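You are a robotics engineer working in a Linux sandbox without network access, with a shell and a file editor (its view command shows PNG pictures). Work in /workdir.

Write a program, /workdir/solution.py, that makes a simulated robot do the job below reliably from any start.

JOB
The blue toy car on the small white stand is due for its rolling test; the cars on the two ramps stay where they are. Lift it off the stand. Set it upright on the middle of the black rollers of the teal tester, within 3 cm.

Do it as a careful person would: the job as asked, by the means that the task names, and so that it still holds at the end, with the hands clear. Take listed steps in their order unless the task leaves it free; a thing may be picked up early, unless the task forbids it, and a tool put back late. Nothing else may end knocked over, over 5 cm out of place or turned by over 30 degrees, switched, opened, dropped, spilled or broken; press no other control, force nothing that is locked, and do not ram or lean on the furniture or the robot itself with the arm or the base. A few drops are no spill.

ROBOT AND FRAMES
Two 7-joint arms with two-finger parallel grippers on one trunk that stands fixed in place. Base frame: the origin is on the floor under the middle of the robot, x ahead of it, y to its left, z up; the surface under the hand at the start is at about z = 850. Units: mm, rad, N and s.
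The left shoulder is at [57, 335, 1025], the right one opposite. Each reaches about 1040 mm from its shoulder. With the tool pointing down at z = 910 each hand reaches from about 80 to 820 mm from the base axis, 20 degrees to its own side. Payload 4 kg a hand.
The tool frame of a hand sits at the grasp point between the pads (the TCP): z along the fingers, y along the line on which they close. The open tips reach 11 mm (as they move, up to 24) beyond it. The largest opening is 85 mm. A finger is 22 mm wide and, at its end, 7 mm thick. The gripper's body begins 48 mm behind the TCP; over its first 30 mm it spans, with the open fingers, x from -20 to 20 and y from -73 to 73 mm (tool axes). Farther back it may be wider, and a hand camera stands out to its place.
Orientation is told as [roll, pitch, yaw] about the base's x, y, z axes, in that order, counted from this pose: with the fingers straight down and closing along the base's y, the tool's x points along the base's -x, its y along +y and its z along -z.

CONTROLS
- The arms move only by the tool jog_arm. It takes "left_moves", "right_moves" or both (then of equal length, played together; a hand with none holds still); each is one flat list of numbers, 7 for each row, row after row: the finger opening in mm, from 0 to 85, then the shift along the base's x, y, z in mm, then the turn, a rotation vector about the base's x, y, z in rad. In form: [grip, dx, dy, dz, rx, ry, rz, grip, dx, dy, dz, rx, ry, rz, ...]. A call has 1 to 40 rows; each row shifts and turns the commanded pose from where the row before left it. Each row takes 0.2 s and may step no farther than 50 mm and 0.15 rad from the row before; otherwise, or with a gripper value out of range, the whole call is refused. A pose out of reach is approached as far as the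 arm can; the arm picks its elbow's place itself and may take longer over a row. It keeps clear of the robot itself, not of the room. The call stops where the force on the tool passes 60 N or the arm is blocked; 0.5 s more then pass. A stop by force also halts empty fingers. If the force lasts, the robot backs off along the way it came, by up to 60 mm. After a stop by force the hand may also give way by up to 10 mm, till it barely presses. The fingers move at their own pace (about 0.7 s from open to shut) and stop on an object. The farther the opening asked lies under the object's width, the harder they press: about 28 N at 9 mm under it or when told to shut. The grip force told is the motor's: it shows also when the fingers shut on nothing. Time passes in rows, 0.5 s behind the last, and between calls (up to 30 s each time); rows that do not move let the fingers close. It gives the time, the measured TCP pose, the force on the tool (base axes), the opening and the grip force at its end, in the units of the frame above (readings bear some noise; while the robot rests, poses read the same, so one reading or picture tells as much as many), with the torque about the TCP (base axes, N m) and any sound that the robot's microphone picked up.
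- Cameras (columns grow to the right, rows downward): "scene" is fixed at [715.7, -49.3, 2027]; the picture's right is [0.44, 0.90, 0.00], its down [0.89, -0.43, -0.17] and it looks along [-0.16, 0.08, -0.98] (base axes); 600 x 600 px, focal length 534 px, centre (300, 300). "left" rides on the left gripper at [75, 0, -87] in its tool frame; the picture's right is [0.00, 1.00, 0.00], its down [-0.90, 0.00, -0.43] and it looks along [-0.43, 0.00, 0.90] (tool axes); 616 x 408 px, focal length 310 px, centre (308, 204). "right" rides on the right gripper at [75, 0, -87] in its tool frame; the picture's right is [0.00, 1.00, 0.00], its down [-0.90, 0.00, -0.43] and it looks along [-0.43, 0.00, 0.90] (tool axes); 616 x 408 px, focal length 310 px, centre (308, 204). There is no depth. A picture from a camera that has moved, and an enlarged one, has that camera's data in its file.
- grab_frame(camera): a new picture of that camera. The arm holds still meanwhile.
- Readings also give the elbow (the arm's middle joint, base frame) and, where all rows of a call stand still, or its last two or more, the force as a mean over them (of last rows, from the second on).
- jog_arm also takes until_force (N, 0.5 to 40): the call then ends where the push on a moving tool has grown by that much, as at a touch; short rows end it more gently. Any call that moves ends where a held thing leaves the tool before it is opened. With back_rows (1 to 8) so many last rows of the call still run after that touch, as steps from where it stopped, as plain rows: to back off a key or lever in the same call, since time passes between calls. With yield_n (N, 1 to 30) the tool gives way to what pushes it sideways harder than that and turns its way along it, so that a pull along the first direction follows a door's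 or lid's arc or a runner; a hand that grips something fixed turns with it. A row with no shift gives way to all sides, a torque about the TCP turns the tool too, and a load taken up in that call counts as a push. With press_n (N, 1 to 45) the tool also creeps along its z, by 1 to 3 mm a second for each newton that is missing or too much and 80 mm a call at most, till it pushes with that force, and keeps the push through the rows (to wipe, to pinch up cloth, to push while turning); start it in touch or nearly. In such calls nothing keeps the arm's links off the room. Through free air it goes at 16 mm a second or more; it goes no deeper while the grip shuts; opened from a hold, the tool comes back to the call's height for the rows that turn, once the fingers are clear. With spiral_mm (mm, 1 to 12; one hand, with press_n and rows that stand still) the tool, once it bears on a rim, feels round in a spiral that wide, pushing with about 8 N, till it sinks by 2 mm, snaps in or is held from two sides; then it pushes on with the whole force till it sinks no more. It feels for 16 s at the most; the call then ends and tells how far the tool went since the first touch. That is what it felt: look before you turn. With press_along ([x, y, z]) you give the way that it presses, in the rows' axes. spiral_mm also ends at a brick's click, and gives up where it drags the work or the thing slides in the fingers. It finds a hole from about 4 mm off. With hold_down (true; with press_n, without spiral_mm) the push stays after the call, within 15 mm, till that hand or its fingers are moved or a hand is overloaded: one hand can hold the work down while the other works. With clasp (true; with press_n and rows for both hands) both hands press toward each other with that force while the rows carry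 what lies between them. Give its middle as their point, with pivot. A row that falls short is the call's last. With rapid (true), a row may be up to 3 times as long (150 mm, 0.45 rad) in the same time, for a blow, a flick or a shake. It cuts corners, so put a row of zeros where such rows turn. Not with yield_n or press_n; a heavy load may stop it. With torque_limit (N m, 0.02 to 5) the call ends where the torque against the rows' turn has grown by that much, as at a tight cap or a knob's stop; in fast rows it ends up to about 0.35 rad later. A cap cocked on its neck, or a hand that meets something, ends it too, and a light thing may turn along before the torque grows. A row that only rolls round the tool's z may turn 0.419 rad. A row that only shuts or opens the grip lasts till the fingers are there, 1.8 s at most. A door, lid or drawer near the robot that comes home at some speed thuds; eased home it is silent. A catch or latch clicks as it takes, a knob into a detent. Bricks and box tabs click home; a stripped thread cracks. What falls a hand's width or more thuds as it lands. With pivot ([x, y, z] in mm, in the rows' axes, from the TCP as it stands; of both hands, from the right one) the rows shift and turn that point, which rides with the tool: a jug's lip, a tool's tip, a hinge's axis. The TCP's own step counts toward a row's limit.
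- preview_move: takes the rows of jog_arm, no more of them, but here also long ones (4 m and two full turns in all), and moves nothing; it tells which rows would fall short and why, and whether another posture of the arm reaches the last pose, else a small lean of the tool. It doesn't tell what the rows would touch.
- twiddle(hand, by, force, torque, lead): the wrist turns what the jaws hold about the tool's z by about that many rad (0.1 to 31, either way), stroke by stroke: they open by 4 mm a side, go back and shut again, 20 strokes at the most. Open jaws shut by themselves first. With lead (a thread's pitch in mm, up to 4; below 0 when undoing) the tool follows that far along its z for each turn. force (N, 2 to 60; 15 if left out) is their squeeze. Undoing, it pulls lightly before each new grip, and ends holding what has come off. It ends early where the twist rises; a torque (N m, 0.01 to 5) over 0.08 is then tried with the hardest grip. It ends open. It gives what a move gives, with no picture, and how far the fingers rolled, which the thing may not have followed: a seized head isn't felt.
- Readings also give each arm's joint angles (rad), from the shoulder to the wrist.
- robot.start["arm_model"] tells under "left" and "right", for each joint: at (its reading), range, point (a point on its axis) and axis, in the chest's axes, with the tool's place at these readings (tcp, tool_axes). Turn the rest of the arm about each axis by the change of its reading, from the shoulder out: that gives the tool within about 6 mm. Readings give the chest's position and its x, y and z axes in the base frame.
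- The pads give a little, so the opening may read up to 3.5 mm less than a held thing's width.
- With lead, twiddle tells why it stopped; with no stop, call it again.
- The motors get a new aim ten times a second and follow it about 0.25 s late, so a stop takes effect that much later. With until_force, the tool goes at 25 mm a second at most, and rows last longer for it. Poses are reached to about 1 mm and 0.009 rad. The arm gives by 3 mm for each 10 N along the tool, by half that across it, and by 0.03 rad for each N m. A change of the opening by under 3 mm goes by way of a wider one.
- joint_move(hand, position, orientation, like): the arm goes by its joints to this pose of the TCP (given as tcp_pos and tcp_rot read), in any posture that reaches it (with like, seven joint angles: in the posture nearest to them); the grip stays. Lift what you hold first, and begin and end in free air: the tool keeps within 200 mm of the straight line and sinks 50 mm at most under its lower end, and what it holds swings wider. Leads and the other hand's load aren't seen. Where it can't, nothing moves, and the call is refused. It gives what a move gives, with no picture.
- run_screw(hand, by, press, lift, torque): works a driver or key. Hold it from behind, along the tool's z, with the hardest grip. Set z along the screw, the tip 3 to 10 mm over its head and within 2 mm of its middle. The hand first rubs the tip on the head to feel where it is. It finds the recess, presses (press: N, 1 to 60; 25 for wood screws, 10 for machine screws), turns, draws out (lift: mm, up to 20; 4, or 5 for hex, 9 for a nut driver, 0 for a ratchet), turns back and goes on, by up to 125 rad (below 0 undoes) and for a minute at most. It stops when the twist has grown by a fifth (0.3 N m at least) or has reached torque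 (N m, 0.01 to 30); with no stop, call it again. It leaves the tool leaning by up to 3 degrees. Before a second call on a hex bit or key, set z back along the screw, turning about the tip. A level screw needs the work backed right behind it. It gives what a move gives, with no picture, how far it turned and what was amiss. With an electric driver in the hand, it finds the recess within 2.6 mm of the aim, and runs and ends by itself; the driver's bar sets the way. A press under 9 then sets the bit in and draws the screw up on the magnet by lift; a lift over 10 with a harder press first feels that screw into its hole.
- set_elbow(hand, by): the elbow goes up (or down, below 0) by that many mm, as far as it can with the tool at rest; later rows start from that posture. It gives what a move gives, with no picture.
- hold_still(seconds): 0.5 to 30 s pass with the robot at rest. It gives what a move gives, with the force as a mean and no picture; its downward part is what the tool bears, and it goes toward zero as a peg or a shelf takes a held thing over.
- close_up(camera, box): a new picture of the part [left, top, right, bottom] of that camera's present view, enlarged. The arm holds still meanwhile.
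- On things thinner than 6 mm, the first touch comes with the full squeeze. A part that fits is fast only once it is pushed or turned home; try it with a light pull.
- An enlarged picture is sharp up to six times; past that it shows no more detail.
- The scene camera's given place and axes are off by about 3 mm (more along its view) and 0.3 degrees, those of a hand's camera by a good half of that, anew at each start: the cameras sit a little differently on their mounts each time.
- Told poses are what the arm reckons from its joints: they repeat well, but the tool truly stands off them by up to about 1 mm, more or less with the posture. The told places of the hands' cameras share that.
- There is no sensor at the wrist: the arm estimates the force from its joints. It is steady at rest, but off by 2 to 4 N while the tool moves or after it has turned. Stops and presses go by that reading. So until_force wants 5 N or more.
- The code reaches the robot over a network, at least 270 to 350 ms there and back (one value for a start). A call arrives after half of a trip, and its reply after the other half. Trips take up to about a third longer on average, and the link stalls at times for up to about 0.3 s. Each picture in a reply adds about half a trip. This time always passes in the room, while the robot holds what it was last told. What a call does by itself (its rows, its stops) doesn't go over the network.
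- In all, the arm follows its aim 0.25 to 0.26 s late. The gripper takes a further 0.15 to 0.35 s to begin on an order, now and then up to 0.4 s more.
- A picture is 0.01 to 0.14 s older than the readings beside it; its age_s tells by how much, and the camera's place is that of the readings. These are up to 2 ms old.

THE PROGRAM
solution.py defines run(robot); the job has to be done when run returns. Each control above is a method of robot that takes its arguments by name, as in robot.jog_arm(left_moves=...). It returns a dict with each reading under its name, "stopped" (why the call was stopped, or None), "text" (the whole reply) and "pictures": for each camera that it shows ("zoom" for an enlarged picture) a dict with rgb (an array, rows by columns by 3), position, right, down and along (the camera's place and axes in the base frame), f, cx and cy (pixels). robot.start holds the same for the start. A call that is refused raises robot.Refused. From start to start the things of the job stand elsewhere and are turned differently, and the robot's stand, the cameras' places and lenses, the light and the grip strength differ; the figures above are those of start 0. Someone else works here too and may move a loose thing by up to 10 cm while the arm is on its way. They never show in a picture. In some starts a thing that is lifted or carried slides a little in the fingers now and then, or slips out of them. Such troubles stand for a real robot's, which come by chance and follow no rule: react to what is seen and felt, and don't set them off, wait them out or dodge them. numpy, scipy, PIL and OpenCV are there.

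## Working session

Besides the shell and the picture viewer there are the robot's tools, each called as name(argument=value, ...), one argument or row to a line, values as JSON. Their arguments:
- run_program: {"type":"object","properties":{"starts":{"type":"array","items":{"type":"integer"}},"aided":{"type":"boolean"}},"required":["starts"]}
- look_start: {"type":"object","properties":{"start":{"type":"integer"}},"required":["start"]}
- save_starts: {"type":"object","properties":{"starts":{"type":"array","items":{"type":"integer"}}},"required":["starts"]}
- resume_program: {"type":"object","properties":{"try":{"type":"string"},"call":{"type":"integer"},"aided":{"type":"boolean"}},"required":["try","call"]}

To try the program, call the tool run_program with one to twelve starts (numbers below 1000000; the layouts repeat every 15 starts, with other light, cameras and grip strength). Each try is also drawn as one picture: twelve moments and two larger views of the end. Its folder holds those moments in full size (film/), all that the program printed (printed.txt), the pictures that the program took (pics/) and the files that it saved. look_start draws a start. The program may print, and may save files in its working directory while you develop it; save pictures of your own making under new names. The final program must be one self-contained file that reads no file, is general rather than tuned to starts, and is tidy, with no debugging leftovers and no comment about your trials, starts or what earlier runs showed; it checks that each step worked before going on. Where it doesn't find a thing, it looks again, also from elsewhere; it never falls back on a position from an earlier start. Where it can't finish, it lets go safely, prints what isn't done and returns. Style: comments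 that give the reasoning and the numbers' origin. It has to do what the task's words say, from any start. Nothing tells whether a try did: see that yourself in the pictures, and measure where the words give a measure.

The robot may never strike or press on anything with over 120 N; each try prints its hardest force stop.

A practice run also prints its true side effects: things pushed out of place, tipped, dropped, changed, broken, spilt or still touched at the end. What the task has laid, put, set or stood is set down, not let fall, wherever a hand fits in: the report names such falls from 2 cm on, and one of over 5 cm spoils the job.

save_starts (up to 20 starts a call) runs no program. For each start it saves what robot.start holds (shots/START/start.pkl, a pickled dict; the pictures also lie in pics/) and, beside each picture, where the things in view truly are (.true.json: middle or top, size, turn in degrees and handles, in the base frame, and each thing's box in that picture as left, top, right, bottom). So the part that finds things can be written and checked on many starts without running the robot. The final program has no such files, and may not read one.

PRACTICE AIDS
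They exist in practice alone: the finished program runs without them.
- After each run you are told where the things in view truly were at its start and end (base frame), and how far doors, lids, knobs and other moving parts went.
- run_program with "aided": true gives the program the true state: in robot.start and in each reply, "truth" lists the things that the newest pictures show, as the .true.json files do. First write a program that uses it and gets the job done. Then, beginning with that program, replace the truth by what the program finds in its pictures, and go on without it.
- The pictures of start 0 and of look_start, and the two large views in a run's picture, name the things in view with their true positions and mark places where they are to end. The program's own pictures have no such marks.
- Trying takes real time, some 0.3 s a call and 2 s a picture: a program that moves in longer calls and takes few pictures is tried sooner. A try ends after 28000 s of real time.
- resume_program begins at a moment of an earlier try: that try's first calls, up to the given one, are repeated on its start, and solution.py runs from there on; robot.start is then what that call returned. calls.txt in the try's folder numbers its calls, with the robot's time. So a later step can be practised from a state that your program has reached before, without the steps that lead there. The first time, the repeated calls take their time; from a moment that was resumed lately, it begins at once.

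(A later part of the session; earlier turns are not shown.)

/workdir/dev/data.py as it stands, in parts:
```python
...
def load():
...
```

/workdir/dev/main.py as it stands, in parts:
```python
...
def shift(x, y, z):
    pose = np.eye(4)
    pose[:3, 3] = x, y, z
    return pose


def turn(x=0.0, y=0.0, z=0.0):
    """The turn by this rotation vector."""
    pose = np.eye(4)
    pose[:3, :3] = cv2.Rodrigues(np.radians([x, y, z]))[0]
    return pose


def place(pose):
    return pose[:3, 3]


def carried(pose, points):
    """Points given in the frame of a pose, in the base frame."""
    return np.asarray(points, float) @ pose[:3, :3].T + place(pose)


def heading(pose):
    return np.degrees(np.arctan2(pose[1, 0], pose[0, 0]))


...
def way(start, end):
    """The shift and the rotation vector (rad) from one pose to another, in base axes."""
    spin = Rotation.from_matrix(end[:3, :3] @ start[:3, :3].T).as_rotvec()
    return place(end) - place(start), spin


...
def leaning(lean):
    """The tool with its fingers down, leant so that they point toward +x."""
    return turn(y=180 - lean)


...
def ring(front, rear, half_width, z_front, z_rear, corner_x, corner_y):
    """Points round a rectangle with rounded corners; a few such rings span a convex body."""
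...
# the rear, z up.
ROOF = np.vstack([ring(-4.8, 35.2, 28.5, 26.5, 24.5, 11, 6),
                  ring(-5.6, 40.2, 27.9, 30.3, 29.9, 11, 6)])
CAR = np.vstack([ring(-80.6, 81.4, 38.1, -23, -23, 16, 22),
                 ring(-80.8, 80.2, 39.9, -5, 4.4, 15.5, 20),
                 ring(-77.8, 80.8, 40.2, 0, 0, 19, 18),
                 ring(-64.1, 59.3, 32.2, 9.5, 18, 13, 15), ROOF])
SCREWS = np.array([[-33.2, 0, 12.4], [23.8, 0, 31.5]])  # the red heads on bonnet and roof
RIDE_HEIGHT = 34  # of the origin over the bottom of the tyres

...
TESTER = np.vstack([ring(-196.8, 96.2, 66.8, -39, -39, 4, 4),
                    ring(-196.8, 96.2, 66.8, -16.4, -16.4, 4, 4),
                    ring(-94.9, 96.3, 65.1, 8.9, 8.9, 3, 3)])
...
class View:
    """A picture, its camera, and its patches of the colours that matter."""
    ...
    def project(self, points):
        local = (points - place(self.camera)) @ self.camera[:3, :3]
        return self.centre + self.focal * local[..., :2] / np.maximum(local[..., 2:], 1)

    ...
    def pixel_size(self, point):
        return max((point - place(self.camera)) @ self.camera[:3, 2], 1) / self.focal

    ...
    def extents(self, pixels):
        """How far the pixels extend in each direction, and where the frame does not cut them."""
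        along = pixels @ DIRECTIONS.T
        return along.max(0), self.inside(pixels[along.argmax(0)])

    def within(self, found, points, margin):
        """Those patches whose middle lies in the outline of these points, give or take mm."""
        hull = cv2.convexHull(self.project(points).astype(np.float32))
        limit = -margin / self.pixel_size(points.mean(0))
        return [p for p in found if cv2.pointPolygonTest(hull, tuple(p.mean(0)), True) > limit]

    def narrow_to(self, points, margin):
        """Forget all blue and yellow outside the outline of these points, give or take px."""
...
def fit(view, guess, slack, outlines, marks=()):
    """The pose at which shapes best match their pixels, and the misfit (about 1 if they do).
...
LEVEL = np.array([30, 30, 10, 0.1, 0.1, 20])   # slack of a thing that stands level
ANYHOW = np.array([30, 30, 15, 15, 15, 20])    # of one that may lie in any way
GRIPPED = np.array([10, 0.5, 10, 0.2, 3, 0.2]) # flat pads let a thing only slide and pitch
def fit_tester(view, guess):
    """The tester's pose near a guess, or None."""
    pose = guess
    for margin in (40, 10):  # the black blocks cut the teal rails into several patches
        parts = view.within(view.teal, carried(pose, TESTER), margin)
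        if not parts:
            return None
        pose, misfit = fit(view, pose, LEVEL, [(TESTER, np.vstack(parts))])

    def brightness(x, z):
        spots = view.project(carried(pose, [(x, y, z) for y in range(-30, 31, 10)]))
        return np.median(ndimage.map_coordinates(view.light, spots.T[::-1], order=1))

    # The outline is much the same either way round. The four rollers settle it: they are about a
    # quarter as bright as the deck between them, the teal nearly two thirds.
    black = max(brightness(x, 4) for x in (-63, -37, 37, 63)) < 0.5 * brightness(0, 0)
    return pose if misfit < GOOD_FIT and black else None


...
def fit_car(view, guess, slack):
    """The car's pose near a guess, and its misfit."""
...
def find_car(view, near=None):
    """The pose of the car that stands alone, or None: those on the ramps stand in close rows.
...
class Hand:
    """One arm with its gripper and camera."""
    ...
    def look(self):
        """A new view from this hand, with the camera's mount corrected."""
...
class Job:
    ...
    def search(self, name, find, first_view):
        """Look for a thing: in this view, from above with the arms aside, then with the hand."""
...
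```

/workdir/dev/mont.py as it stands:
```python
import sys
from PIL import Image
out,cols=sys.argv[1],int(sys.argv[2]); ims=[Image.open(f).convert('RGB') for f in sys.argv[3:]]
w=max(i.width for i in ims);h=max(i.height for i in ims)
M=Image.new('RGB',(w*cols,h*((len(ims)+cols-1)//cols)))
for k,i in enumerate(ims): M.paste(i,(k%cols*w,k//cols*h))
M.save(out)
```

```bash
cd /workdir && cp dev/main.py solution.py; cat dev/data.py dev/fitmodel.py dev/off2.py; ls runs; cat runs/006_start31/pics/005_right.json; for s in 30 32 33 34 35 36 37; do echo $s; grep -E "measure_tester|locate_car" runs/006_start$s/trace.txt | cut -c1-150; done
```

```text
import sys,glob; sys.path.insert(0,'dev')
from fing import *
POS=np.array([75,0,-87.2]);AX=np.array([[0,1,0],[-.90255,0,-.43056],[-.43056,0,.90255]])
def hsv(rgb):
    im=cv2.GaussianBlur(rgb.astype(np.float32),(0,0),0.7); mx=im.max(2);mn=im.min(2)
    m=(mn>0.68*mx)&(mx<250); m&=mx>0.6*np.percentile(mx[m],95); w=np.median(im[m],0)
    return cv2.cvtColor(im/w,cv2.COLOR_RGB2HSV)
def load():
    V=[]
    for ri,f in enumerate(['runs/003_start2/explore.pkl']+sorted(glob.glob('runs/004*/explore.pkl'))):
        o=[r for r in pickle.load(open(f,'rb')) if 'tag' in r]
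        for h in('left','right'):
            rs=[r for r in o if h in r['pictures']]
            if not rs: continue
            mx=np.max([r['pictures'][h]['rgb'] for r in rs if r['state'][h+'_grip_width']>84.5],0)
            d,s,res=measure(mx,POS,AX)
            for r in rs:
                c=dict(r['pictures'][h]); A=np.array([c['right'],c['down'],c['along']]); c['A']=A
                c['p']=c['position']+A.T@AX@d; c['tag']=r['tag']; c['run']=ri; c['cam']=(ri,h); c['d']=d;c['res']=res
                t=[t for t in r['truth'] if t['name']=='toy car' and t['centre'][1]<400]
                c['car']=(np.array(t[0]['centre']),t[0]['yaw']+90,t[0]['tilt']) if t else None
                V.append(c)
    return V
def P(c,X):
    q=(np.asarray(X,float)-c['p'])@c['A'].T; return q[...,:2]/q[...,2:]*c['f']+[c['cx']-.5,c['cy']-.5]
import sys; sys.path.insert(0,'dev')
from data import *
from PIL import Image
V=pickle.load(open('dev/V.pkl','rb'))
an=np.arange(48)*np.pi/24; D=np.c_[np.cos(an),np.sin(an)]
def blob(m,seed=None):
    m=cv2.morphologyEx(m.astype(np.uint8),cv2.MORPH_OPEN,np.ones((3,3)))
    n,l=cv2.connectedComponents(cv2.dilate(m,np.ones((5,5)))); l=l*m
    cnt=np.bincount(l[seed>0].ravel(),minlength=n); cnt[0]=0
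    return (l==cnt.argmax())&(m>0)
def sup(m):
    p=cv2.findNonZero(m.astype(np.uint8))
    if p is None or len(p)<60: return np.zeros(48),np.zeros(48,bool)
    h=cv2.convexHull(p)[:,0]; s=h@D.T; q=h[s.argmax(0)]
    return s.max(0)+.3,(q.min(1)>2)&(q[:,0]<m.shape[1]-3)&(q[:,1]<m.shape[0]-3)
def gap(u,o,shape):
    s=u@D.T; q=u[s.argmax(0)]
    return (s.max(0)-o[0])*(o[1]&(q.min(1)>2)&(q[:,0]<shape[1]-3)&(q[:,1]<shape[0]-3))
def ring(xf,xr,w,zf,zr,rx,ry):
    t=np.linspace(0,np.pi/2,7); out=[]
    for x,z,s in((xf,zf,-1),(xr,zr,1)):
        for sy in(1,-1): out.append(np.c_[x-s*rx*(1-np.cos(t)),sy*(w-ry*(1-np.sin(t))),np.full(7,z)])
    return np.vstack(out)
M0=np.array([[-80,81,38,-23,-23,16,22],[-80,81,41,-8,-4,20,20],[-76,78,39,0,5,20,20],[-64,68,31,8,11,15,15],[-4,38,28.5,25,25,8,6],[-5,39.5,28,29.5,29.5,7,6]],float)
S0=np.array([-33,12,24,31.5])
obs=[]
z=pickle.load(open('runs/002_start2/explore.pkl','rb'))[0]['pictures']['zoom']; z.update(A=np.array([z['right'],z['down'],z['along']]),p=z['position'],tag='z',cam='z',run=0,car=(np.array([587,142,915.]),55,0))
for c in V+[z]:
    if c['tag'] in('tester',) or c['car'] is None: continue
    R=Rot.from_euler('z',c['car'][1],degrees=True)
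    X=np.vstack([ring(*r) for r in M0]); seed=np.zeros(c['rgb'].shape[:2],np.uint8); cv2.fillConvexPoly(seed,cv2.convexHull(P(c,R.apply(X)+c['car'][0]).astype(np.int32)),1)
    H,S,Vv=cv2.split(hsv(c['rgb'])); b=(H>200)&(H<222)&(S>.45)&(Vv>.25); y=(H>32)&(H<70)&(S>.28)&(Vv>.25); r=((H>335)|(H<12))&(S>.4)&(Vv>.2)
    pm=blob(b|y,seed); rm=blob(y&pm,seed); n,l,st,ce=cv2.connectedComponentsWithStats(cv2.morphologyEx(r.astype(np.uint8),cv2.MORPH_CLOSE,np.ones((3,3))))
    ce=st[:,:2]+(st[:,2:4]-1)/2; ce=ce[1:][st[1:,4]>15]
    u=P(c,R.apply([[S0[0],0,S0[1]],[S0[2],0,S0[3]]])+c['car'][0]); dd=np.linalg.norm(u[:,None]-ce,axis=2) if len(ce) else np.full((2,1),99.)
    c.update(R=R,paint=sup(pm),roof=sup(rm),scr=ce[dd.argmin(1)] if len(ce) else u,sok=(dd.min(1)<16)&(u[:,1]<395)); obs.append(c)
cams=list({c['cam'] for c in obs}); free=[c for c in obs if c['tag'] not in('','car','hover','z')]
def unpack(x):
    return x[:42].reshape(6,7),x[42:46],x[46:46+6*len(cams)].reshape(-1,6),x[46+6*len(cams):].reshape(-1,6)
for c in obs: c['k']=[i for i,f in enumerate(free) if f is c]; c['j']=cams.index(c['cam']); c['Rm']=c['R'].as_matrix()
def rv(w): return cv2.Rodrigues(np.radians(w))[0]
def res(x,draw=False):
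    M,Sx,C,F=unpack(x); X=np.vstack([ring(*r) for r in M]+[[[Sx[0],0,Sx[1]],[Sx[2],0,Sx[3]]]]); out=[]
    for c in obs:
        f=F[c['k'][0]] if c['k'] else np.array([.3,.2,-.4,0,0,0]); e=C[c['j']]
        W=X@(c['Rm']@rv(f[3:])).T+c['car'][0]+f[:3]
        q=((W-c['p'])@c['A'].T-[0,25,120])@rv(e[3:]).T+[0,25,120]+e[:3]; u=q[:,:2]/q[:,2:]*c['f']+[c['cx']-.5,c['cy']-.5]; k=q[:,2].mean()/c['f']
        r=np.r_[gap(u[:-2],c['paint'],c['rgb'].shape),gap(u[-58:-2],c['roof'],c['rgb'].shape),((u[-2:]-c['scr'])*c['sok'][:,None]).ravel()*2]*k
        out.append(r/(1+(r/.6)**2)**.35*(2 if c['cam']==(0,'left') or c['cam']=='z' else .6 if c['k'] else 1)); c['u']=u; c['r']=r
    w=np.array([[.1,.1,.1,3,3,3] if k=='z' else [2,3,4,8,8,8] for k in cams])
    return np.r_[np.concatenate(out),(M-M0).ravel()*.12,(C*w).ravel()*.4,(F*[.3,.3,.3,.3,.1,.3]).ravel()]
x0=np.r_[M0.ravel(),S0,np.zeros(6*len(cams)+6*len(free))]
r=opt.least_squares(res,x0,max_nfev=25)
M,Sx,C,F=unpack(r.x); res(r.x); np.set_printoptions(suppress=True)
print(M.round(1),Sx.round(1))
for k,c in zip(cams,C): print(k,c.round(2))
print([(c['tag'],round(float(np.abs(c['r'][c['r']!=0]).mean()),2)) for c in obs[:30]])
ims=[]
for c in [obs[i] for i in(0,3,6,9,10,13)]:
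    im=c['rgb'].copy()
    for u in(c['u'][:-2],c['u'][112:-2]): cv2.polylines(im,[cv2.convexHull((u*16).astype(np.int32))],True,(255,0,0),1,cv2.LINE_AA,4)
    ims.append(im[:,100:530])
Image.fromarray(np.vstack([np.hstack(ims[:3]),np.hstack(ims[3:])])).save('dev/a.png')
import sys,pickle,json,time,glob; sys.path.insert(0,'.')
from solution import *
np.set_printoptions(suppress=True,precision=1,linewidth=200)
class Fake:
    def grab_frame(s,camera): return s.next
res={}
for f in sorted(glob.glob('runs/004*/explore.pkl')):
    o=pickle.load(open(f,'rb')); R=Fake(); R.start=o[0]; h=Hand(R,'right'); held=inv(shift(0,0,-5)@leaning(30))
    for r in o[1:]:
        R.next=r; h.width=r['state']['right_grip_width']; t=time.process_time(); v=h.look()
        if r['tag']=='tester':
            T=shift(*[t for t in o[0]['truth'] if t['name']=='tester rollers'][0]['top']); p=fit_tester(v,T@shift(8,-8,8)@turn(z=2)); m=0
        else:
            c=[t for t in r['truth'] if t['name']=='toy car'][0]; T=shift(*c['centre'])@turn(z=c['yaw']+90)
            if r['tag'] in('shut','lift','over','set'): v.narrow_to(np.vstack([carried(h.pose@held,CAR),carried(h.pose@shift(0,0,20)@held,CAR)]),10); p,m=fit_car(v,fit_car(v,h.pose@held,GRIPPED)[0],GRIPPED)
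            elif r['tag']=='down': continue
            else:
                p=find_car(v,T) if r['tag'] in('car','end') else fit_resting_car(v,[T@shift(4,-3,4)@turn(z=2)]); m=fit_car(v,p,LEVEL)[1] if p is not None else 0
        res.setdefault(r['tag'],[]).append('FAIL' if p is None else f"{place(inv(T)@p)} {np.degrees(way(np.eye(4),inv(T)@p)[1])} m{m:.2f} t{time.process_time()-t:.1f}"+(f" {h.mount_error}" if r['tag'] in('tester','hover') else ''))
for k,v in res.items(): print(k); print('  '+'\n  '.join(v))
002_start2
003_start2
004_start20
004_start21
004_start22
004_start4
004_start5
004_start8
005_start4
006_start30
006_start31
006_start32
006_start33
006_start34
006_start35
006_start36
006_start37
007_start31
008_start34
008_start36
009_start31
010_start31
{"position": [549.5, -115.2, 1154.6], "right": [-0.0031, 1.0, -0.0026], "down": [0.7607, 0.0041, 0.6492], "along": [0.6492, 0.0001, -0.7607], "f": 309.7, "cx": 308.0, "cy": 204.0, "age_s": 0.024}30
  measure_tester:  [838.8, -216.8, 894.6] h0.2 t0.2[-1.5 -0.6  2.6]
  locate_car:  [635.2, 90.4, 913.7] h55.2 t2.2
  locate_car:  [635.8, 92.0, 912.5] h55.2 t0.0
  locate_car:  [635.9, 92.1, 912.6] h55.1 t0.0
  locate_car:  [831.9, -216.1, 933.4] h-0.2 t0.1
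32
  measure_tester:  [787.4, -165.8, 896.1] h-0.0 t0.1[-2.   0.2  1.4]
  locate_car:  [585.6, 141.1, 914.4] h55.1 t2.7
  locate_car:  [587.1, 142.3, 913.4] h55.1 t0.0
  locate_car:  [587.0, 142.4, 913.4] h55.2 t0.0
  locate_car:  [780.5, -166.1, 936.7] h-0.3 t3.2
33
  measure_tester:  [836.9, -165.0, 898.3] h-0.1 t0.1[ 1.2 -0.5 -2.1]
  locate_car:  [635.9, 140.6, 915.5] h55.3 t2.1
  locate_car:  [636.7, 142.1, 913.7] h55.1 t0.0
  locate_car:  [636.5, 142.1, 914.1] h55.1 t0.0
  locate_car:  [832.8, -164.8, 934.8] h-0.1 t0.0
34
  measure_tester:  [837.0, -115.6, 898.8] h-0.2 t0.1[-2.4 -0.5  1.4]
  locate_car:  [635.9, 190.4, 916.1] h54.8 t1.9
  locate_car:  [637.1, 191.7, 914.3] h55.0 t0.0
  locate_car:  [833.1, -115.7, 935.3] h-0.7 t0.1
35
  measure_tester:  [787.6, -165.0, 897.1] h-0.1 t0.1[-0.8 -1.4  1.6]
  locate_car:  [586.4, 141.0, 914.8] h55.0 t2.3
  locate_car:  [587.7, 142.0, 913.7] h55.1 t0.0
  locate_car:  [587.7, 142.0, 913.8] h55.0 t0.0
  locate_car:  [783.7, -164.9, 934.3] h-0.1 t0.1
36
  measure_tester:  [787.4, -164.8, 898.2] h-0.1 t0.1[-1.5 -0.   3.1]
  locate_car:  [586.7, 142.2, 914.2] h54.9 t0.1
  locate_car:  [586.9, 142.7, 914.0] h54.8 t0.0
  locate_car:  [783.0, -164.2, 935.3] h-0.1 t0.1
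37
  measure_tester:  [838.3, -114.3, 898.3] h0.2 t0.0[-0.6 -1.6  2.5]
  locate_car:  [637.4, 192.8, 914.4] h55.2 t0.1
  locate_car:  [637.3, 192.5, 914.1] h55.4 t0.0
  locate_car:  [834.2, -114.0, 935.3] h-0.4 t0.0
```

```bash
cd /workdir && cat > dev/ds.py <<'EOF'
import sys,pickle,json,glob,re,os; sys.path.insert(0,'dev')
from main import *
from PIL import Image
def pic(f):
    j=json.load(open(f[:-3]+'json')); j['rgb']=np.array(Image.open(f).convert('RGB')); return j
class Fake:
    def grab_frame(s,camera): return s.next
def views(run):
    """(call, width, View, tool pose) of each right-hand picture of a traced run"""
    W={int(l.split()[0]):float(re.search(r' w([\d.]+) ',l)[1]) for l in open(run+'/trace.txt') if re.match(r'\d+ [\d.]+ r ',l)}
    calls=[int(l.split()[0]) for l in open(run+'/calls.txt') if 'grab_frame' in l]
    fs=[f for f in sorted(glob.glob(run+'/pics/*.png')) if not os.path.basename(f).startswith('000')]
    R=Fake(); R.start={'right_grip_width':85.2,'right_tcp_rot':[0,0,0],'right_tcp_pos':[0,0,0],'right_joint angles':[0]*7,'pictures':{'right':pic(run+'/pics/000_right.png')}}
    h=Hand(R,'right'); out=[]
    for c,f in zip(calls,fs):
        if 'right' not in f: continue
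        h.width=W[max(k for k in W if k<c)]; R.next={'pictures':{'right':pic(f)}}; v=h.look(); v.file=f; out.append((c,h.width,v,h.pose))
    return out
if __name__=='__main__':
    D=[]
    L={30:(637,92),31:(587,192),32:(587,142),33:(637,142),34:(637,192),35:(587,142),36:(587,142),37:(637,192)}
    for run in sorted(glob.glob('runs/006*')+glob.glob('runs/008*')):
        s=int(run[-2:]); C=shift(*L[s],915)@turn(z=55); T=shift(L[s][0]+198,L[s][1]-307,899); V=views(run); gripped=False
        for i,(c,w,v,tool) in enumerate(V):
            if i==0: D.append((run,'tester',v,T,tool)); continue
            if w<84:
                gripped=True
                if s not in(32,33): D.append((run,'held',v,tool@inv(shift(0,0,-6.8)@leaning(30)),tool))
            elif norm(place(tool@shift(0,0,110))-place(C))<75: D.append((run,'far' if tool[2,3]>1000 else 'hover',v,C,tool))
            elif i==len(V)-1 and s!=31: D.append((run,'end',v,T@shift(0.5,0,35),tool))
            else:
                p=find_car(v,tool@shift(0,0,150))
                if p is not None: D.append((run,'benchfar' if tool[2,3]>1000 else 'benchhover',v,shift(p[0,3],p[1,3],885)@turn(z=heading(p)),tool))
    for f in sorted(glob.glob('runs/004*/explore.pkl')):
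        o=pickle.load(open(f,'rb')); R=Fake(); R.start=o[0]; h=Hand(R,'right')
        for r in o[1:]:
            R.next=r; h.width=r['state']['right_grip_width']; v=h.look()
            if r['tag']=='tester': T=shift(*[t for t in o[0]['truth'] if t['name']=='tester rollers'][0]['top'])
            else: c=[t for t in r['truth'] if t['name']=='toy car'][0]; T=shift(*c['centre'])@turn(z=c['yaw']+90)
            if r['tag']=='tester' or (r['tag']!='down' and c['tilt']==0): D.append((f[:-12],{'car':'far4','hover':'hover4','end':'end4','tester':'tester4'}.get(r['tag'],'held4'),v,T,h.pose))
    pickle.dump(D,open('dev/D.pkl','wb'))
    import collections; print(collections.Counter(d[1] for d in D))
EOF
python3 dev/ds.py
cat > dev/ev.py <<'EOF'
import sys,pickle; sys.path.insert(0,'dev')
from main import *
import main
np.set_printoptions(suppress=True,precision=1,linewidth=200)
res={}
for run,tag,v,T,tool in pickle.load(open('dev/D.pkl','rb')):
    if tag.startswith('tester'):
        p=fit_tester(v,T@shift(8,-8,8)@turn(z=2)); m=fit(v,p,LEVEL,[(TESTER,np.vstack(v.within(v.teal,carried(p,TESTER),10)))])[1]
    elif tag.startswith('held'):
        v.narrow_to(np.vstack([carried(T,CAR),carried(shift(*tool[:3,2]*20)@T,CAR)]),10); p,m=fit_car(v,fit_car(v,T,GRIPPED)[0],GRIPPED)
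    else: p,m=fit_car(v,fit_car(v,T@shift(3,-3,3)@turn(z=2),ANYHOW)[0],ANYHOW)
    e=inv(T)@p; res.setdefault(tag,[]).append(np.r_[place(e),np.degrees(way(np.eye(4),e)[1]),m*10])
for k,a in res.items(): a=np.array(a); print(f"{k:10s}{len(a):3d}",a.mean(0),a.std(0),'max misfit',a[:,6].max().round()/10)
EOF
python3 dev/ev.py
```

```text
Counter({'held4': 27, 'held': 15, 'benchfar': 15, 'hover': 14, 'benchhover': 13, 'tester': 10, 'far': 10, 'end': 9, 'tester4': 6, 'far4': 6, 'hover4': 6, 'end4': 6})Traceback (most recent call last):
  File "/workdir/dev/ev.py", line 8, in <module>
    p=fit_tester(v,T@shift(8,-8,8)@turn(z=2)); m=fit(v,p,LEVEL,[(TESTER,np.vstack(v.within(v.teal,carried(p,TESTER),10)))])[1]
                                                                                                  ~~~~~~~^^^^^^^^^^
  File "/workdir/dev/main.py", line 41, in carried
    return np.asarray(points, float) @ pose[:3, :3].T + place(pose)
                                       ~~~~^^^^^^^^
TypeError: 'NoneType' object is not subscriptable
```

```bash
cd /workdir && python3 - <<'EOF'
s=open('dev/ev.py').read()
s=s.replace("p=fit_tester(v,T@shift(8,-8,8)@turn(z=2)); m=","p=fit_tester(v,T@shift(8,-8,8)@turn(z=2))\n        if p is None: print('FAIL',run,tag); continue\n        m=")
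open('dev/ev.py','w').write(s)
EOF
python3 dev/ev.py; cat dev/fittester.py; python3 dev/mont.py /tmp/m.png 3 runs/006_start30/pics/0[0-9][1-9]_right.png runs/006_start30/pics/0[1-9]0_right.png
```

```text
FAIL runs/006_start30 tester
FAIL runs/006_start35 tester
FAIL runs/006_start37 tester
FAIL runs/008_start34 tester
far        10 [-1.3  0.2  0.1  0.1  2.   0.   4. ] [0.6 0.3 0.8 0.2 0.3 0.2 0.4] max misfit 0.5
hover      14 [ 0.   0.2 -1.2 -0.   0.4  0.1  5.2] [0.4 0.5 0.5 0.1 0.2 0.1 0.3] max misfit 0.6
held       15 [-0.5  0.  -0.2 -0.1 -2.   0.1 13. ] [0.8 0.3 0.9 0.4 1.  0.1 4.7] max misfit 2.4
end         9 [-3.7 -0.1  1.9 -0.   2.2 -0.3  7.4] [0.8 0.7 0.6 0.1 0.4 0.2 0.3] max misfit 0.8
tester      6 [ 2.2 -0.1 -1.4 -0.   0.1 -0.1  8. ] [0.2 0.4 1.2 0.  0.  0.1 0.6] max misfit 0.9
benchfar   15 [-0.6 -0.  -1.3  0.2  1.8  0.1  4.2] [0.5 0.1 0.8 0.2 0.6 0.1 1.1] max misfit 0.6
benchhover 13 [-0.1 -0.  -1.3 -0.1  0.7 -0.   4.7] [0.  0.  0.2 0.1 0.2 0.  0.2] max misfit 0.5
tester4     6 [ 2.  -0.5 -0.8  0.   0.   0.   1.8] [1.  1.9 1.1 0.  0.  0.3 0.3] max misfit 0.2
far4        6 [-0.7 -0.2  0.2  0.   2.  -0.   3.9] [1.1 1.1 0.5 0.2 0.1 0.1 0.3] max misfit 0.4
hover4      6 [ 1.  -0.  -0.6  0.1  0.7 -0.   3.6] [0.8 1.  0.6 0.1 0.2 0.1 0.2] max misfit 0.4
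held4      27 [-0.3  0.3  0.5 -0.  -0.7  0.  10.8] [0.8 0.9 1.  0.2 1.4 0.2 7.7] max misfit 3.8
end4        6 [-4.3 -0.   3.5 -0.1  3.1 -0.3  6.6] [1.1 1.1 0.5 0.2 0.3 0.2 0.4] max misfit 0.7
import sys; sys.path.insert(0,'dev')
from data import *
from PIL import Image
src=open('dev/fitmodel.py').read(); exec(src[src.index('an=np'):src.index('M0=')])
V=pickle.load(open('dev/V.pkl','rb'))
obs=[]
for c in V:
    if c['tag']=='tester': c['T']=[v for v in V if v['run']==c['run'] and v['tag']=='car'][0]['car'][0]+[198,-307,-16]; c['w']=[1,1,1,4,4,4]; obs.append(c)
o=pickle.load(open('runs/002_start2/explore.pkl','rb'))
def prep(c,T,w,d=None):
    c=dict(c); c.update(A=np.array([c['right'],c['down'],c['along']]),p=c['position'],T=np.array(T,float),w=w)
    if d is not None: c['p']=c['p']+c['A'].T@AX@d
    obs.append(c)
prep(o[1]['pictures']['zoom'],[785,-165,899],[.15,.15,.1,3,3,3])
prep(o[-2]['pictures']['right'],[785,-165,899],[1,1,1,4,4,4],np.array([.5,.06,-1.75]))
prep(o[-4]['pictures']['right'],[785,-165,899],[1,1,1,4,4,4],np.array([.5,.06,-1.75]))
for i in(1,3,5,6,8,9,13,14,17):
    d=pickle.load(open(f'shots/{i}/start.pkl','rb')); T=json.load(open(f'shots/{i}/pics/000_scene.true.json'))['things'][1]['top']
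    prep(d['pictures']['scene'],T,[.15,.15,.1,3,3,3])
    if i in(1,3,6,9): prep(d['pictures']['right'],T,[1,1,1,4,4,4],measure(d['pictures']['right']['rgb'],POS,AX)[0])
m0=np.array([-195,95,64,-46,-14,-95,95,64,9.])
def model(m): return np.vstack([ring(m[0],m[1],m[2],z,z,4,4) for z in m[3:5]]+[ring(m[5],m[6],m[7],m[8],m[8],3,3)])
for c in obs:
    c['T']=c['T']+[.4,0,0]
    seed=np.zeros(c['rgb'].shape[:2],np.uint8); cv2.fillConvexPoly(seed,cv2.convexHull(P(c,model(m0)+c['T']).clip(-3000,3000).astype(np.int32)),1); seed=cv2.dilate(seed,np.ones((25,25)))
    H,S,Vv=cv2.split(hsv(c['rgb'])); m=((H>170)&(H<200)&(S>.22)&(Vv>.2)&(seed>0)).astype(np.uint8); m=cv2.morphologyEx(m,cv2.MORPH_OPEN,np.ones((3,3))); c['s']=sup(m); c['m']=m
obs=[c for i,c in enumerate(obs) if i!=7]
def rv(w): return cv2.Rodrigues(np.radians(w))[0]
def res(x):
    X=model(x[:9]); out=[(x[:9]-m0)*.05]
    for c,e in zip(obs,x[9:].reshape(-1,6)):
        q=(X@c['A'].T)@rv(e[3:]).T+(c['T']-c['p'])@c['A'].T+e[:3]; u=q[:,:2]/q[:,2:]*c['f']+[c['cx']-.5,c['cy']-.5]; c['u']=u
        c['r']=gap(u,c['s'],c['m'].shape); out+=[c['r']*.5,e*c['w']]
    return np.concatenate(out)
r=opt.least_squares(res,np.r_[m0,np.zeros(6*len(obs))],loss='soft_l1',f_scale=.5,max_nfev=30); res(r.x)
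print(r.x[:9].round(1),[round(float(np.abs(c['r']).mean()),2) for c in obs]); print(r.x[9:].reshape(-1,6)[:8,:3].round(1))
ims=[]
for c in (obs[6],obs[7],obs[13]):
    im=c['rgb'].copy(); cv2.drawContours(im,cv2.findContours(c['m'],cv2.RETR_LIST,cv2.CHAIN_APPROX_NONE)[0],-1,(255,255,0),1); cv2.polylines(im,[cv2.convexHull((c['u']*16).astype(np.int32))],True,(255,0,0),1,cv2.LINE_AA,4)
    ims.append(np.pad(im[:,:450],((0,600-im.shape[0]),(0,0),(0,0))))
Image.fromarray(np.hstack(ims)).save('dev/a.png')
# heights from pixel rays
def ray(c,u): return c['A'].T@np.array([(u[0]-c['cx']+.5)/c['f'],(u[1]-c['cy']+.5)/c['f'],1])
def tri(*a):
    A=np.zeros((3,3));b=np.zeros(3)
    for c,u in a:
        d=ray(c,u); d/=np.linalg.norm(d); Q=np.eye(3)-np.outer(d,d); A+=Q; b+=Q@c['p']
    return np.linalg.solve(A,b)
prep(o[-2]['pictures']['right'],[785,-165,899],0,np.array([.5,.06,-1.75]))
print('sensor block far outer top corner',tri((obs[-1],(474,142)),(obs[7],(400,143)))-[785,-165,899],tri((obs[-1],(146,142)),(obs[7],(218,143)))-[785,-165,899])
R=Rot.from_euler('z',55,degrees=True)
print('lip top',R.inv().apply(tri((V[3],(283,148)),(V[4],(281,161)),(V[5],(279,207)),(V[2],(282,121)))-[587.3,142.2,914.6]))
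print('wheel bottom',R.inv().apply(tri((V[3],(217,138)),(V[4],(217,147)),(V[5],(214,190)))-[587.3,142.2,914.6]))Traceback (most recent call last):
  File "/workdir/dev/mont.py", line 3, in <module>
    out,cols=sys.argv[1],int(sys.argv[2]); ims=[Image.open(f).convert('RGB') for f in sys.argv[3:]]
                                                ~~~~~~~~~~^^^
    fp = builtins.open(filename, "rb")
FileNotFoundError: [Errno 2] No such file or directory: 'runs/006_start30/pics/0[1-9]0_right.png'
```

View /tmp/m.png

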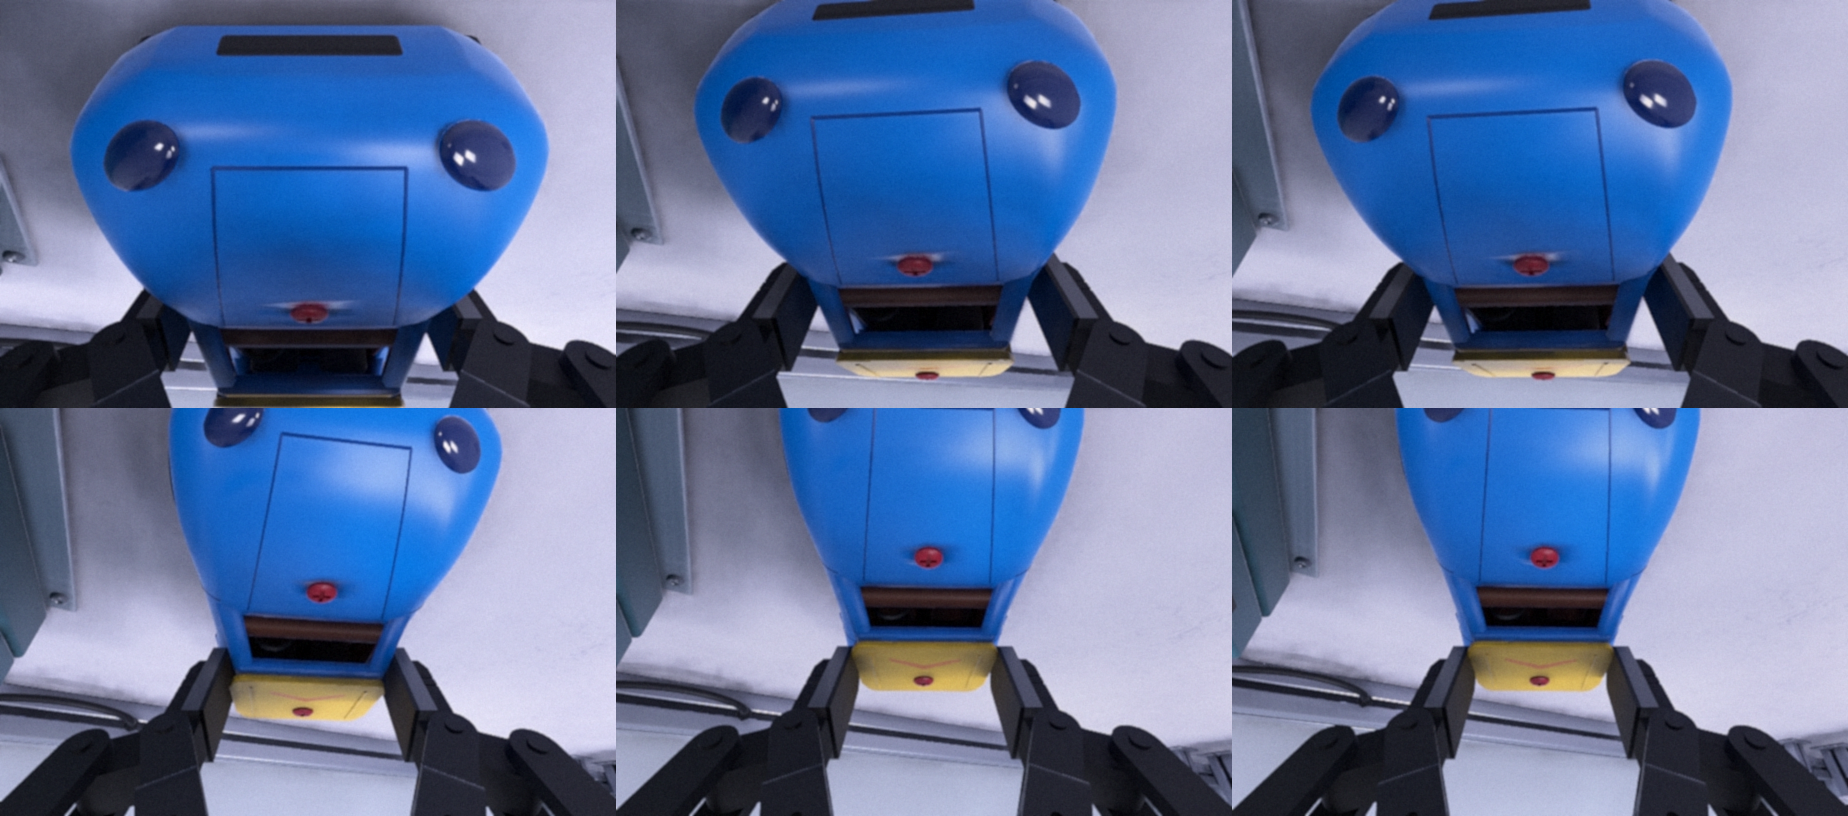

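```bash
cd /workdir && cat > /tmp/a.py <<'EOF'
import sys,pickle; sys.path.insert(0,'dev')
from main import *
from PIL import Image
ims=[]
for run,tag,v,T,tool in pickle.load(open('dev/D.pkl','rb')):
    if tag=='tester':
        pose=T@shift(8,-8,8)@turn(z=2)
        for margin in (40,10):
            parts=v.within(v.teal,carried(pose,TESTER),margin); pose,m=fit(v,pose,LEVEL,[(TESTER,np.vstack(parts))])
        def b(x,z):
            spots=v.project(carried(pose,[(x,y,z) for y in range(-30,31,10)])); return round(float(np.median(ndimage.map_coordinates(v.light,spots.T[::-1],order=1))),2)
        print(run,place(inv(T)@pose).round(1),round(m,2),[b(x,4) for x in(-63,-37,37,63)],b(0,0))
        im=np.array(Image.open(v.file).convert('RGB')); cv2.polylines(im,[cv2.convexHull((v.project(carried(T,TESTER))*16).astype(np.int32))],True,(255,0,0),1,cv2.LINE_AA,4)
        for x,z in((-63,4),(-37,4),(37,4),(63,4),(0,0)): cv2.circle(im,tuple(v.project(carried(pose,[x,0,z])).round().astype(int).tolist()),2,(255,255,0),-1)
        ims.append(im)
Image.fromarray(np.hstack([ims[0],ims[5]])).save('/tmp/m.png')
EOF
python3 /tmp/a.py
```

```text
runs/006_start30 [ 0.9 -0.9 -2.7] 0.88 [0.29, 0.3, 0.3, 0.54] 1.05
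runs/006_start31 [ 2.1  0.  -3.3] 0.72 [0.26, 0.27, 0.27, 0.4] 0.91
runs/006_start32 [ 2.4 -0.8 -2.9] 0.92 [0.28, 0.3, 0.3, 0.49] 1.01
runs/006_start33 [ 1.9  0.  -0.7] 0.8 [0.25, 0.26, 0.24, 0.43] 0.9
runs/006_start34 [ 2.  -0.6 -0.2] 0.87 [0.24, 0.25, 0.25, 0.4] 0.91
runs/006_start35 [ 3.3 -0.1 -2.2] 0.96 [0.26, 0.26, 0.25, 0.48] 0.92
runs/006_start36 [ 2.4  0.3 -0.8] 0.8 [0.3, 0.31, 0.28, 0.37] 1.01
runs/006_start37 [ 4.3  1.2 -0.5] 0.84 [0.27, 0.26, 0.24, 0.46] 0.92
runs/008_start34 [ 2.1 -0.7 -0. ] 0.86 [0.24, 0.25, 0.21, 0.53] 0.91
runs/008_start36 [ 2.4  0.2 -0.5] 0.8 [0.3, 0.3, 0.28, 0.48] 1.01
```

View /tmp/m.png

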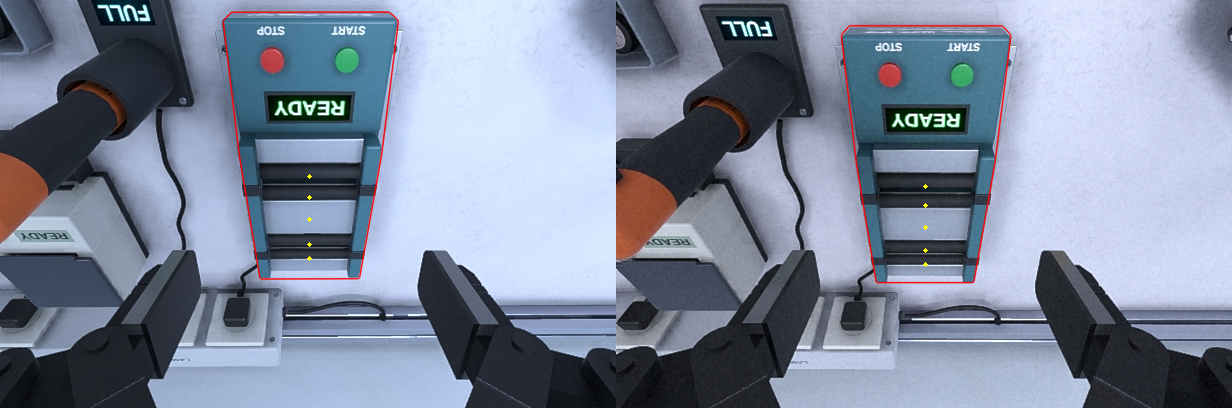

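```bash
cd /workdir && sed -i 's/black = max(brightness(x, 4) for/black = max(brightness(x, -1) for/' dev/main.py && cat > dev/refit.py <<'EOF'
import sys,pickle; sys.path.insert(0,'dev')
from main import *
from PIL import Image
np.set_printoptions(suppress=True,precision=1,linewidth=200)
D=[d for d in pickle.load(open('dev/D.pkl','rb')) if not d[1].startswith('tester')]
n={}
def thin(d):
    n[d[1]]=n.get(d[1],0)+1
    return not(d[1] in('held4','benchfar','benchhover') and n[d[1]]%3)
D=[d for d in D if thin(d)]
for c in pickle.load(open('dev/V.pkl','rb')):
    if c['cam'][1]=='left' and c['car'] is not None:
        c=dict(c); c['position']=c['p']; D.append((str(c['cam']),'left',View(c),shift(*c['car'][0])@turn(z=c['car'][1]),None))
z=pickle.load(open('runs/002_start2/explore.pkl','rb'))[0]['pictures']['zoom']; D.append(('z','z',View(z),shift(587,142,915)@turn(z=55),None))
obs=[]
for run,tag,v,T,tool in D:
    if tag.startswith('held'): v.narrow_to(carried(T,CAR),10)
    body=v.within(v.blue,carried(T,CAR),3); roof=v.within(v.yellow,carried(T,ROOF),8)
    if not body: continue
    ex=lambda p:v.extents(cv2.convexHull(np.vstack(p).astype(np.int32))[:,0])
    spots=[]
    for i,m in enumerate(SCREWS):
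        e=v.project(carried(T,m)); spots+=[(i,s) for s in[(p.min(0)+p.max(0))/2 for p in v.red] if norm(s-e)*v.pixel_size(place(T))<(9 if tag=='z' else 5)][:1]
    obs.append(dict(run=run,tag=tag,v=v,T=T,body=ex(body+roof),roof=ex(roof) if roof else None,spots=spots,noise=.7+.4/v.pixel_size(place(T))))
runs=sorted({o['run'] for o in obs})
M0=np.array([[-80.6,81.4,38.1,-23,-23,16,22],[-80.8,80.2,39.9,-5,4.4,15.5,20],[-77.8,80.8,40.2,0,0,19,18],[-64.1,59.3,32.2,9.5,18,13,15],[-4.8,35.2,28.5,26.5,24.5,11,6],[-5.6,40.2,27.9,30.3,29.9,11,6]])
x0=np.r_[M0.ravel(),-33.2,12.4,23.8,31.5]
def model(x): return np.vstack([ring(*r) for r in x[:42].reshape(6,7)]+[[[x[42],0,x[43]],[x[44],0,x[45]]]])
def resid(o,X,e,f):
    v=o['v']; cam=v.camera; piv=shift(0,25,120)
    v.camera=cam@piv@shift(*e[:3])@turn(*e[3:])@inv(piv); u=v.project(carried(o['T']@shift(*f[:3])@turn(*f[3:]),X)); v.camera=cam
    r=[3*(u[-2+i]-s) for i,s in o['spots']]
    for pts,seen in((u[:-2],o['body']),(u[-58:-2],o['roof'])):
        if seen is not None: a,b=v.extents(pts); r.append((a-seen[0]-.3)*(b&seen[1]))
    r=np.concatenate(r)/o['noise']; return r/(1+(r/1.)**2)**.4*(2 if o['tag'] in('z','left') else 1)
def sig(o): return np.array([1,.3,1,.2,.5,.2] if o['tag'].startswith('held') else [3,3,.2,.02,.02,1] if o['tag'].startswith('bench') else [.25,.4,.25,.02,.02,.3])
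def sige(r): return np.array([6,6,8,.3,.3,.3] if r=='z' else [.4,.4,.4,.13,.13,.13])
E={r:np.zeros(6) for r in runs}; F=[np.zeros(6) for o in obs]; x=x0.copy()
from scipy.sparse import lil_matrix
N=46+6*len(runs)+6*len(obs)
def full(p):
    X=model(p[:46]); E=p[46:46+6*len(runs)].reshape(-1,6); F=p[46+6*len(runs):].reshape(-1,6)
    return [resid(o,X,E[runs.index(o['run'])],F[i]) for i,o in enumerate(obs)]+[np.r_[(p[:46]-x0)*.7,(E/[sige(r) for r in runs]).ravel()*2,(F/[sig(o) for o in obs]).ravel()*2]]
p0=np.r_[x0,np.zeros(N-46)]; parts=full(p0); S=lil_matrix((sum(map(len,parts)),N)); k=0
for i,o in enumerate(obs):
    m=len(parts[i]); j=46+6*runs.index(o['run']); S[k:k+m,:46]=1; S[k:k+m,j:j+6]=1; j=46+6*len(runs)+6*i; S[k:k+m,j:j+6]=1; k+=m
for i in range(N): S[k+i,i]=1
r=optimize.least_squares(lambda p:np.concatenate(full(p)),p0,jac_sparsity=S,x_scale='jac',max_nfev=40)
print(r.cost,.5*(np.concatenate(parts)**2).sum()); print(r.x[:42].reshape(6,7).round(1).tolist(),r.x[42:46])
np.save('dev/carmodel.npy',r.x[:46])
EOF
time python3 dev/refit.py; cat > /tmp/patch.py <<'EOF'
import re,numpy as np
x=np.load('dev/carmodel.npy'); M=x[:42].reshape(6,7)
f=lambda r:'ring('+', '.join(f'{round(v,1):g}' for v in r[:5])+', '+', '.join(f'{round(v):g}' for v in r[5:])+')'
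s=open('dev/main.py').read(); a=s.index('ROOF = np.vstack'); b=s.index('RIDE_HEIGHT =')
s=s[:a]+f'''ROOF = np.vstack([{f(M[4])},
                  {f(M[5])}])
CAR = np.vstack([{f(M[0])},
                 {f(M[1])},
                 {f(M[2])},
                 {f(M[3])}, ROOF])
SCREWS = np.array([[{x[42]:.1f}, 0, {x[43]:.1f}], [{x[44]:.1f}, 0, {x[45]:.1f}]])  # the red heads on bonnet and roof
'''+s[b:]
open('dev/main.py','w').write(s)
EOF
python3 /tmp/patch.py; python3 dev/ev.py
```

```text
1726.454865900161 4024.7505231311106
[[-81.4, 82.2, 38.4, -23.1, -24.5, 17.1, 22.6], [-80.9, 80.6, 39.7, -6.7, 3.3, 15.2, 20.8], [-78.2, 80.6, 40.7, -2.1, -0.6, 21.1, 18.2], [-64.0, 58.8, 32.2, 8.3, 17.2, 13.0, 15.1], [-4.2, 37.0, 28.4, 26.6, 24.4, 11.6, 5.0], [-5.2, 40.3, 28.1, 29.4, 28.8, 11.7, 6.0]] [-32.9  11.2  24.1  30.3]
tester     10 [ 2.4 -0.2 -1.4 -0.   0.1 -0.1  8.3] [0.8 0.6 1.2 0.  0.  0.1 0.6] max misfit 0.9
far        10 [-0.6  0.3  0.1  0.1  0.8  0.   3. ] [0.6 0.3 0.7 0.2 0.2 0.1 0.4] max misfit 0.4
hover      14 [ 0.2  0.2 -0.5 -0.  -0.1  0.   2.7] [0.4 0.5 0.5 0.1 0.2 0.1 0.2] max misfit 0.3
held       15 [-0.2  0.  -0.1 -0.1 -0.2  0.  11.4] [0.8 0.1 0.7 0.5 0.6 0.2 5.4] max misfit 2.6
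end         9 [-2.7 -0.1  1.5 -0.   0.7 -0.3  6.5] [0.8 0.7 0.5 0.1 0.3 0.2 0.2] max misfit 0.7
benchfar   15 [ 0.2  0.  -1.5  0.3  0.6  0.   3.6] [0.5 0.  0.7 0.2 0.6 0.1 0.9] max misfit 0.6
benchhover 13 [ 0.1 -0.  -0.7 -0.1 -0.  -0.   2.8] [0.  0.  0.2 0.1 0.1 0.  0.1] max misfit 0.3
tester4     6 [ 2.  -0.5 -0.8  0.   0.   0.   1.8] [1.  1.9 1.1 0.  0.  0.3 0.3] max misfit 0.2
far4        6 [-0.1 -0.2  0.2  0.1  0.9 -0.   2.7] [1.  1.1 0.5 0.2 0.1 0.1 0.1] max misfit 0.3
hover4      6 [ 0.2 -0.   0.1  0.1 -0.2 -0.1  1.8] [0.7 1.  0.6 0.1 0.1 0.1 0.2] max misfit 0.2
held4      27 [-0.3  0.2  0.7  0.   0.3 -0.  10.2] [0.9 0.9 1.  0.2 0.8 0.2 8.9] max misfit 4.1
end4        6 [-2.8 -0.1  2.7 -0.1  1.1 -0.3  6. ] [1.  1.  0.6 0.1 0.3 0.2 0.4] max misfit 0.6
real	0m23.341s
user	0m23.147s
sys	0m0.360s
```

```bash
cd /workdir && cat > /tmp/a.py <<'EOF'
import sys,pickle; sys.path.insert(0,'dev')
from main import *
from PIL import Image
np.set_printoptions(suppress=True,precision=1,linewidth=200)
d=pickle.load(open('shots/1/start.pkl','rb')); m=d['arm_model']['right']
print(m if not isinstance(m,dict) else {k:(v if k!='joints' else None) for k,v in m.items()})
for j in m.get('joints',[]): print(j)
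D=[d for d in pickle.load(open('dev/D.pkl','rb')) if d[1].startswith('tester')]
import json
for i in (1,3,5,6,8,9):
    s=pickle.load(open(f'shots/{i}/start.pkl','rb')); T=json.load(open(f'shots/{i}/pics/000_scene.true.json'))['things'][1]['top']; D.append((i,'scene',View(s['pictures']['scene']),shift(*T),None))
m0=np.array([-196.8,96.2,66.8,-39,-16.4,-94.9,96.3,65.1,8.9])
def model(m): return np.vstack([ring(m[0],m[1],m[2],z,z,4,4) for z in m[3:5]]+[ring(m[5],m[6],m[7],m[8],m[8],3,3)])
O=[(v,T@shift(.3,0,0),v.extents(np.vstack(v.within(v.teal,carried(T,TESTER),15))),tag) for _,tag,v,T,_ in D]
def res(x):
    out=[(x[:9]-m0)*.1]
    for (v,T,seen,tag),e in zip(O,x[9:].reshape(-1,6)):
        a,b=v.extents(v.project(carried(T@shift(*e[:3])@turn(*e[3:]),model(x[:9])))); out+=[(a-seen[0]-.3)*(b&seen[1]),e/([8,8,8,.3,.3,.3] if tag=='scene' else [.8,.8,.8,.15,.15,.15])]
    return np.concatenate(out)
r=optimize.least_squares(res,np.r_[m0,np.zeros(6*len(O))],loss='soft_l1',max_nfev=30); print(r.x[:9])
# stand picture
v=[d for d in pickle.load(open('dev/D.pkl','rb')) if d[1]=='far'][0]
im=np.array(Image.open(v[2].file).convert('RGB'))
import glob
f=sorted(glob.glob('runs/006_start36/film/*'))[-1]; print(f); b=Image.open(f).convert('RGB'); print(b.size)
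s=View(d['pictures']['scene'])
Image.fromarray(np.hstack([np.pad(im,((0,192),(0,0),(0,0))),d['pictures']['scene']['rgb'],np.array(b.resize((600,600)))])).save('/tmp/m.png')
EOF
python3 /tmp/a.py
```

```text
{'at': [-0.21834, 0.30823, -0.86324, 1.4399, 0.233, 1.49976, 2.50298], 'range': [[-3.05433, 3.05433], [-2.19911, 2.19911], [-3.05433, 3.05433], [0.03491, 2.53073], [-3.05433, 3.05433], [-2.04204, 2.04204], [-3.05433, 3.05433]], 'point': [[60.0, -330.0, -128.4], [58.8, -335.2, 0.0], [119.8, -355.3, 200.5], [178.5, -364.1, 402.4], [341.8, -235.2, 389.1], [426.6, -172.1, 381.5], [426.5, -172.0, 214.1]], 'axis': [[0.0, 0.0, 1.0], [0.2165, 0.9763, 0.0], [-0.2961, 0.0657, -0.9529], [-0.5663, 0.7913, 0.2305], [-0.8013, -0.5941, 0.0711], [-0.5956, 0.8033, 0.0003], [0.0003, -0.0002, 1.0]], 'slides': [False, False, False, False, False, False, False], 'tcp': [426.4, -171.9, 72.0], 'tool_axes': [[-1.0, 0.0006, 0.0003], [0.0006, 1.0, 0.0002], [-0.0003, 0.0002, -1.0]]}
[-194.7   98.4   67.7  -21.7  -18.8 -112.5   97.7   65.     8. ]
runs/006_start36/film/11_31s.png
(640, 400)
```

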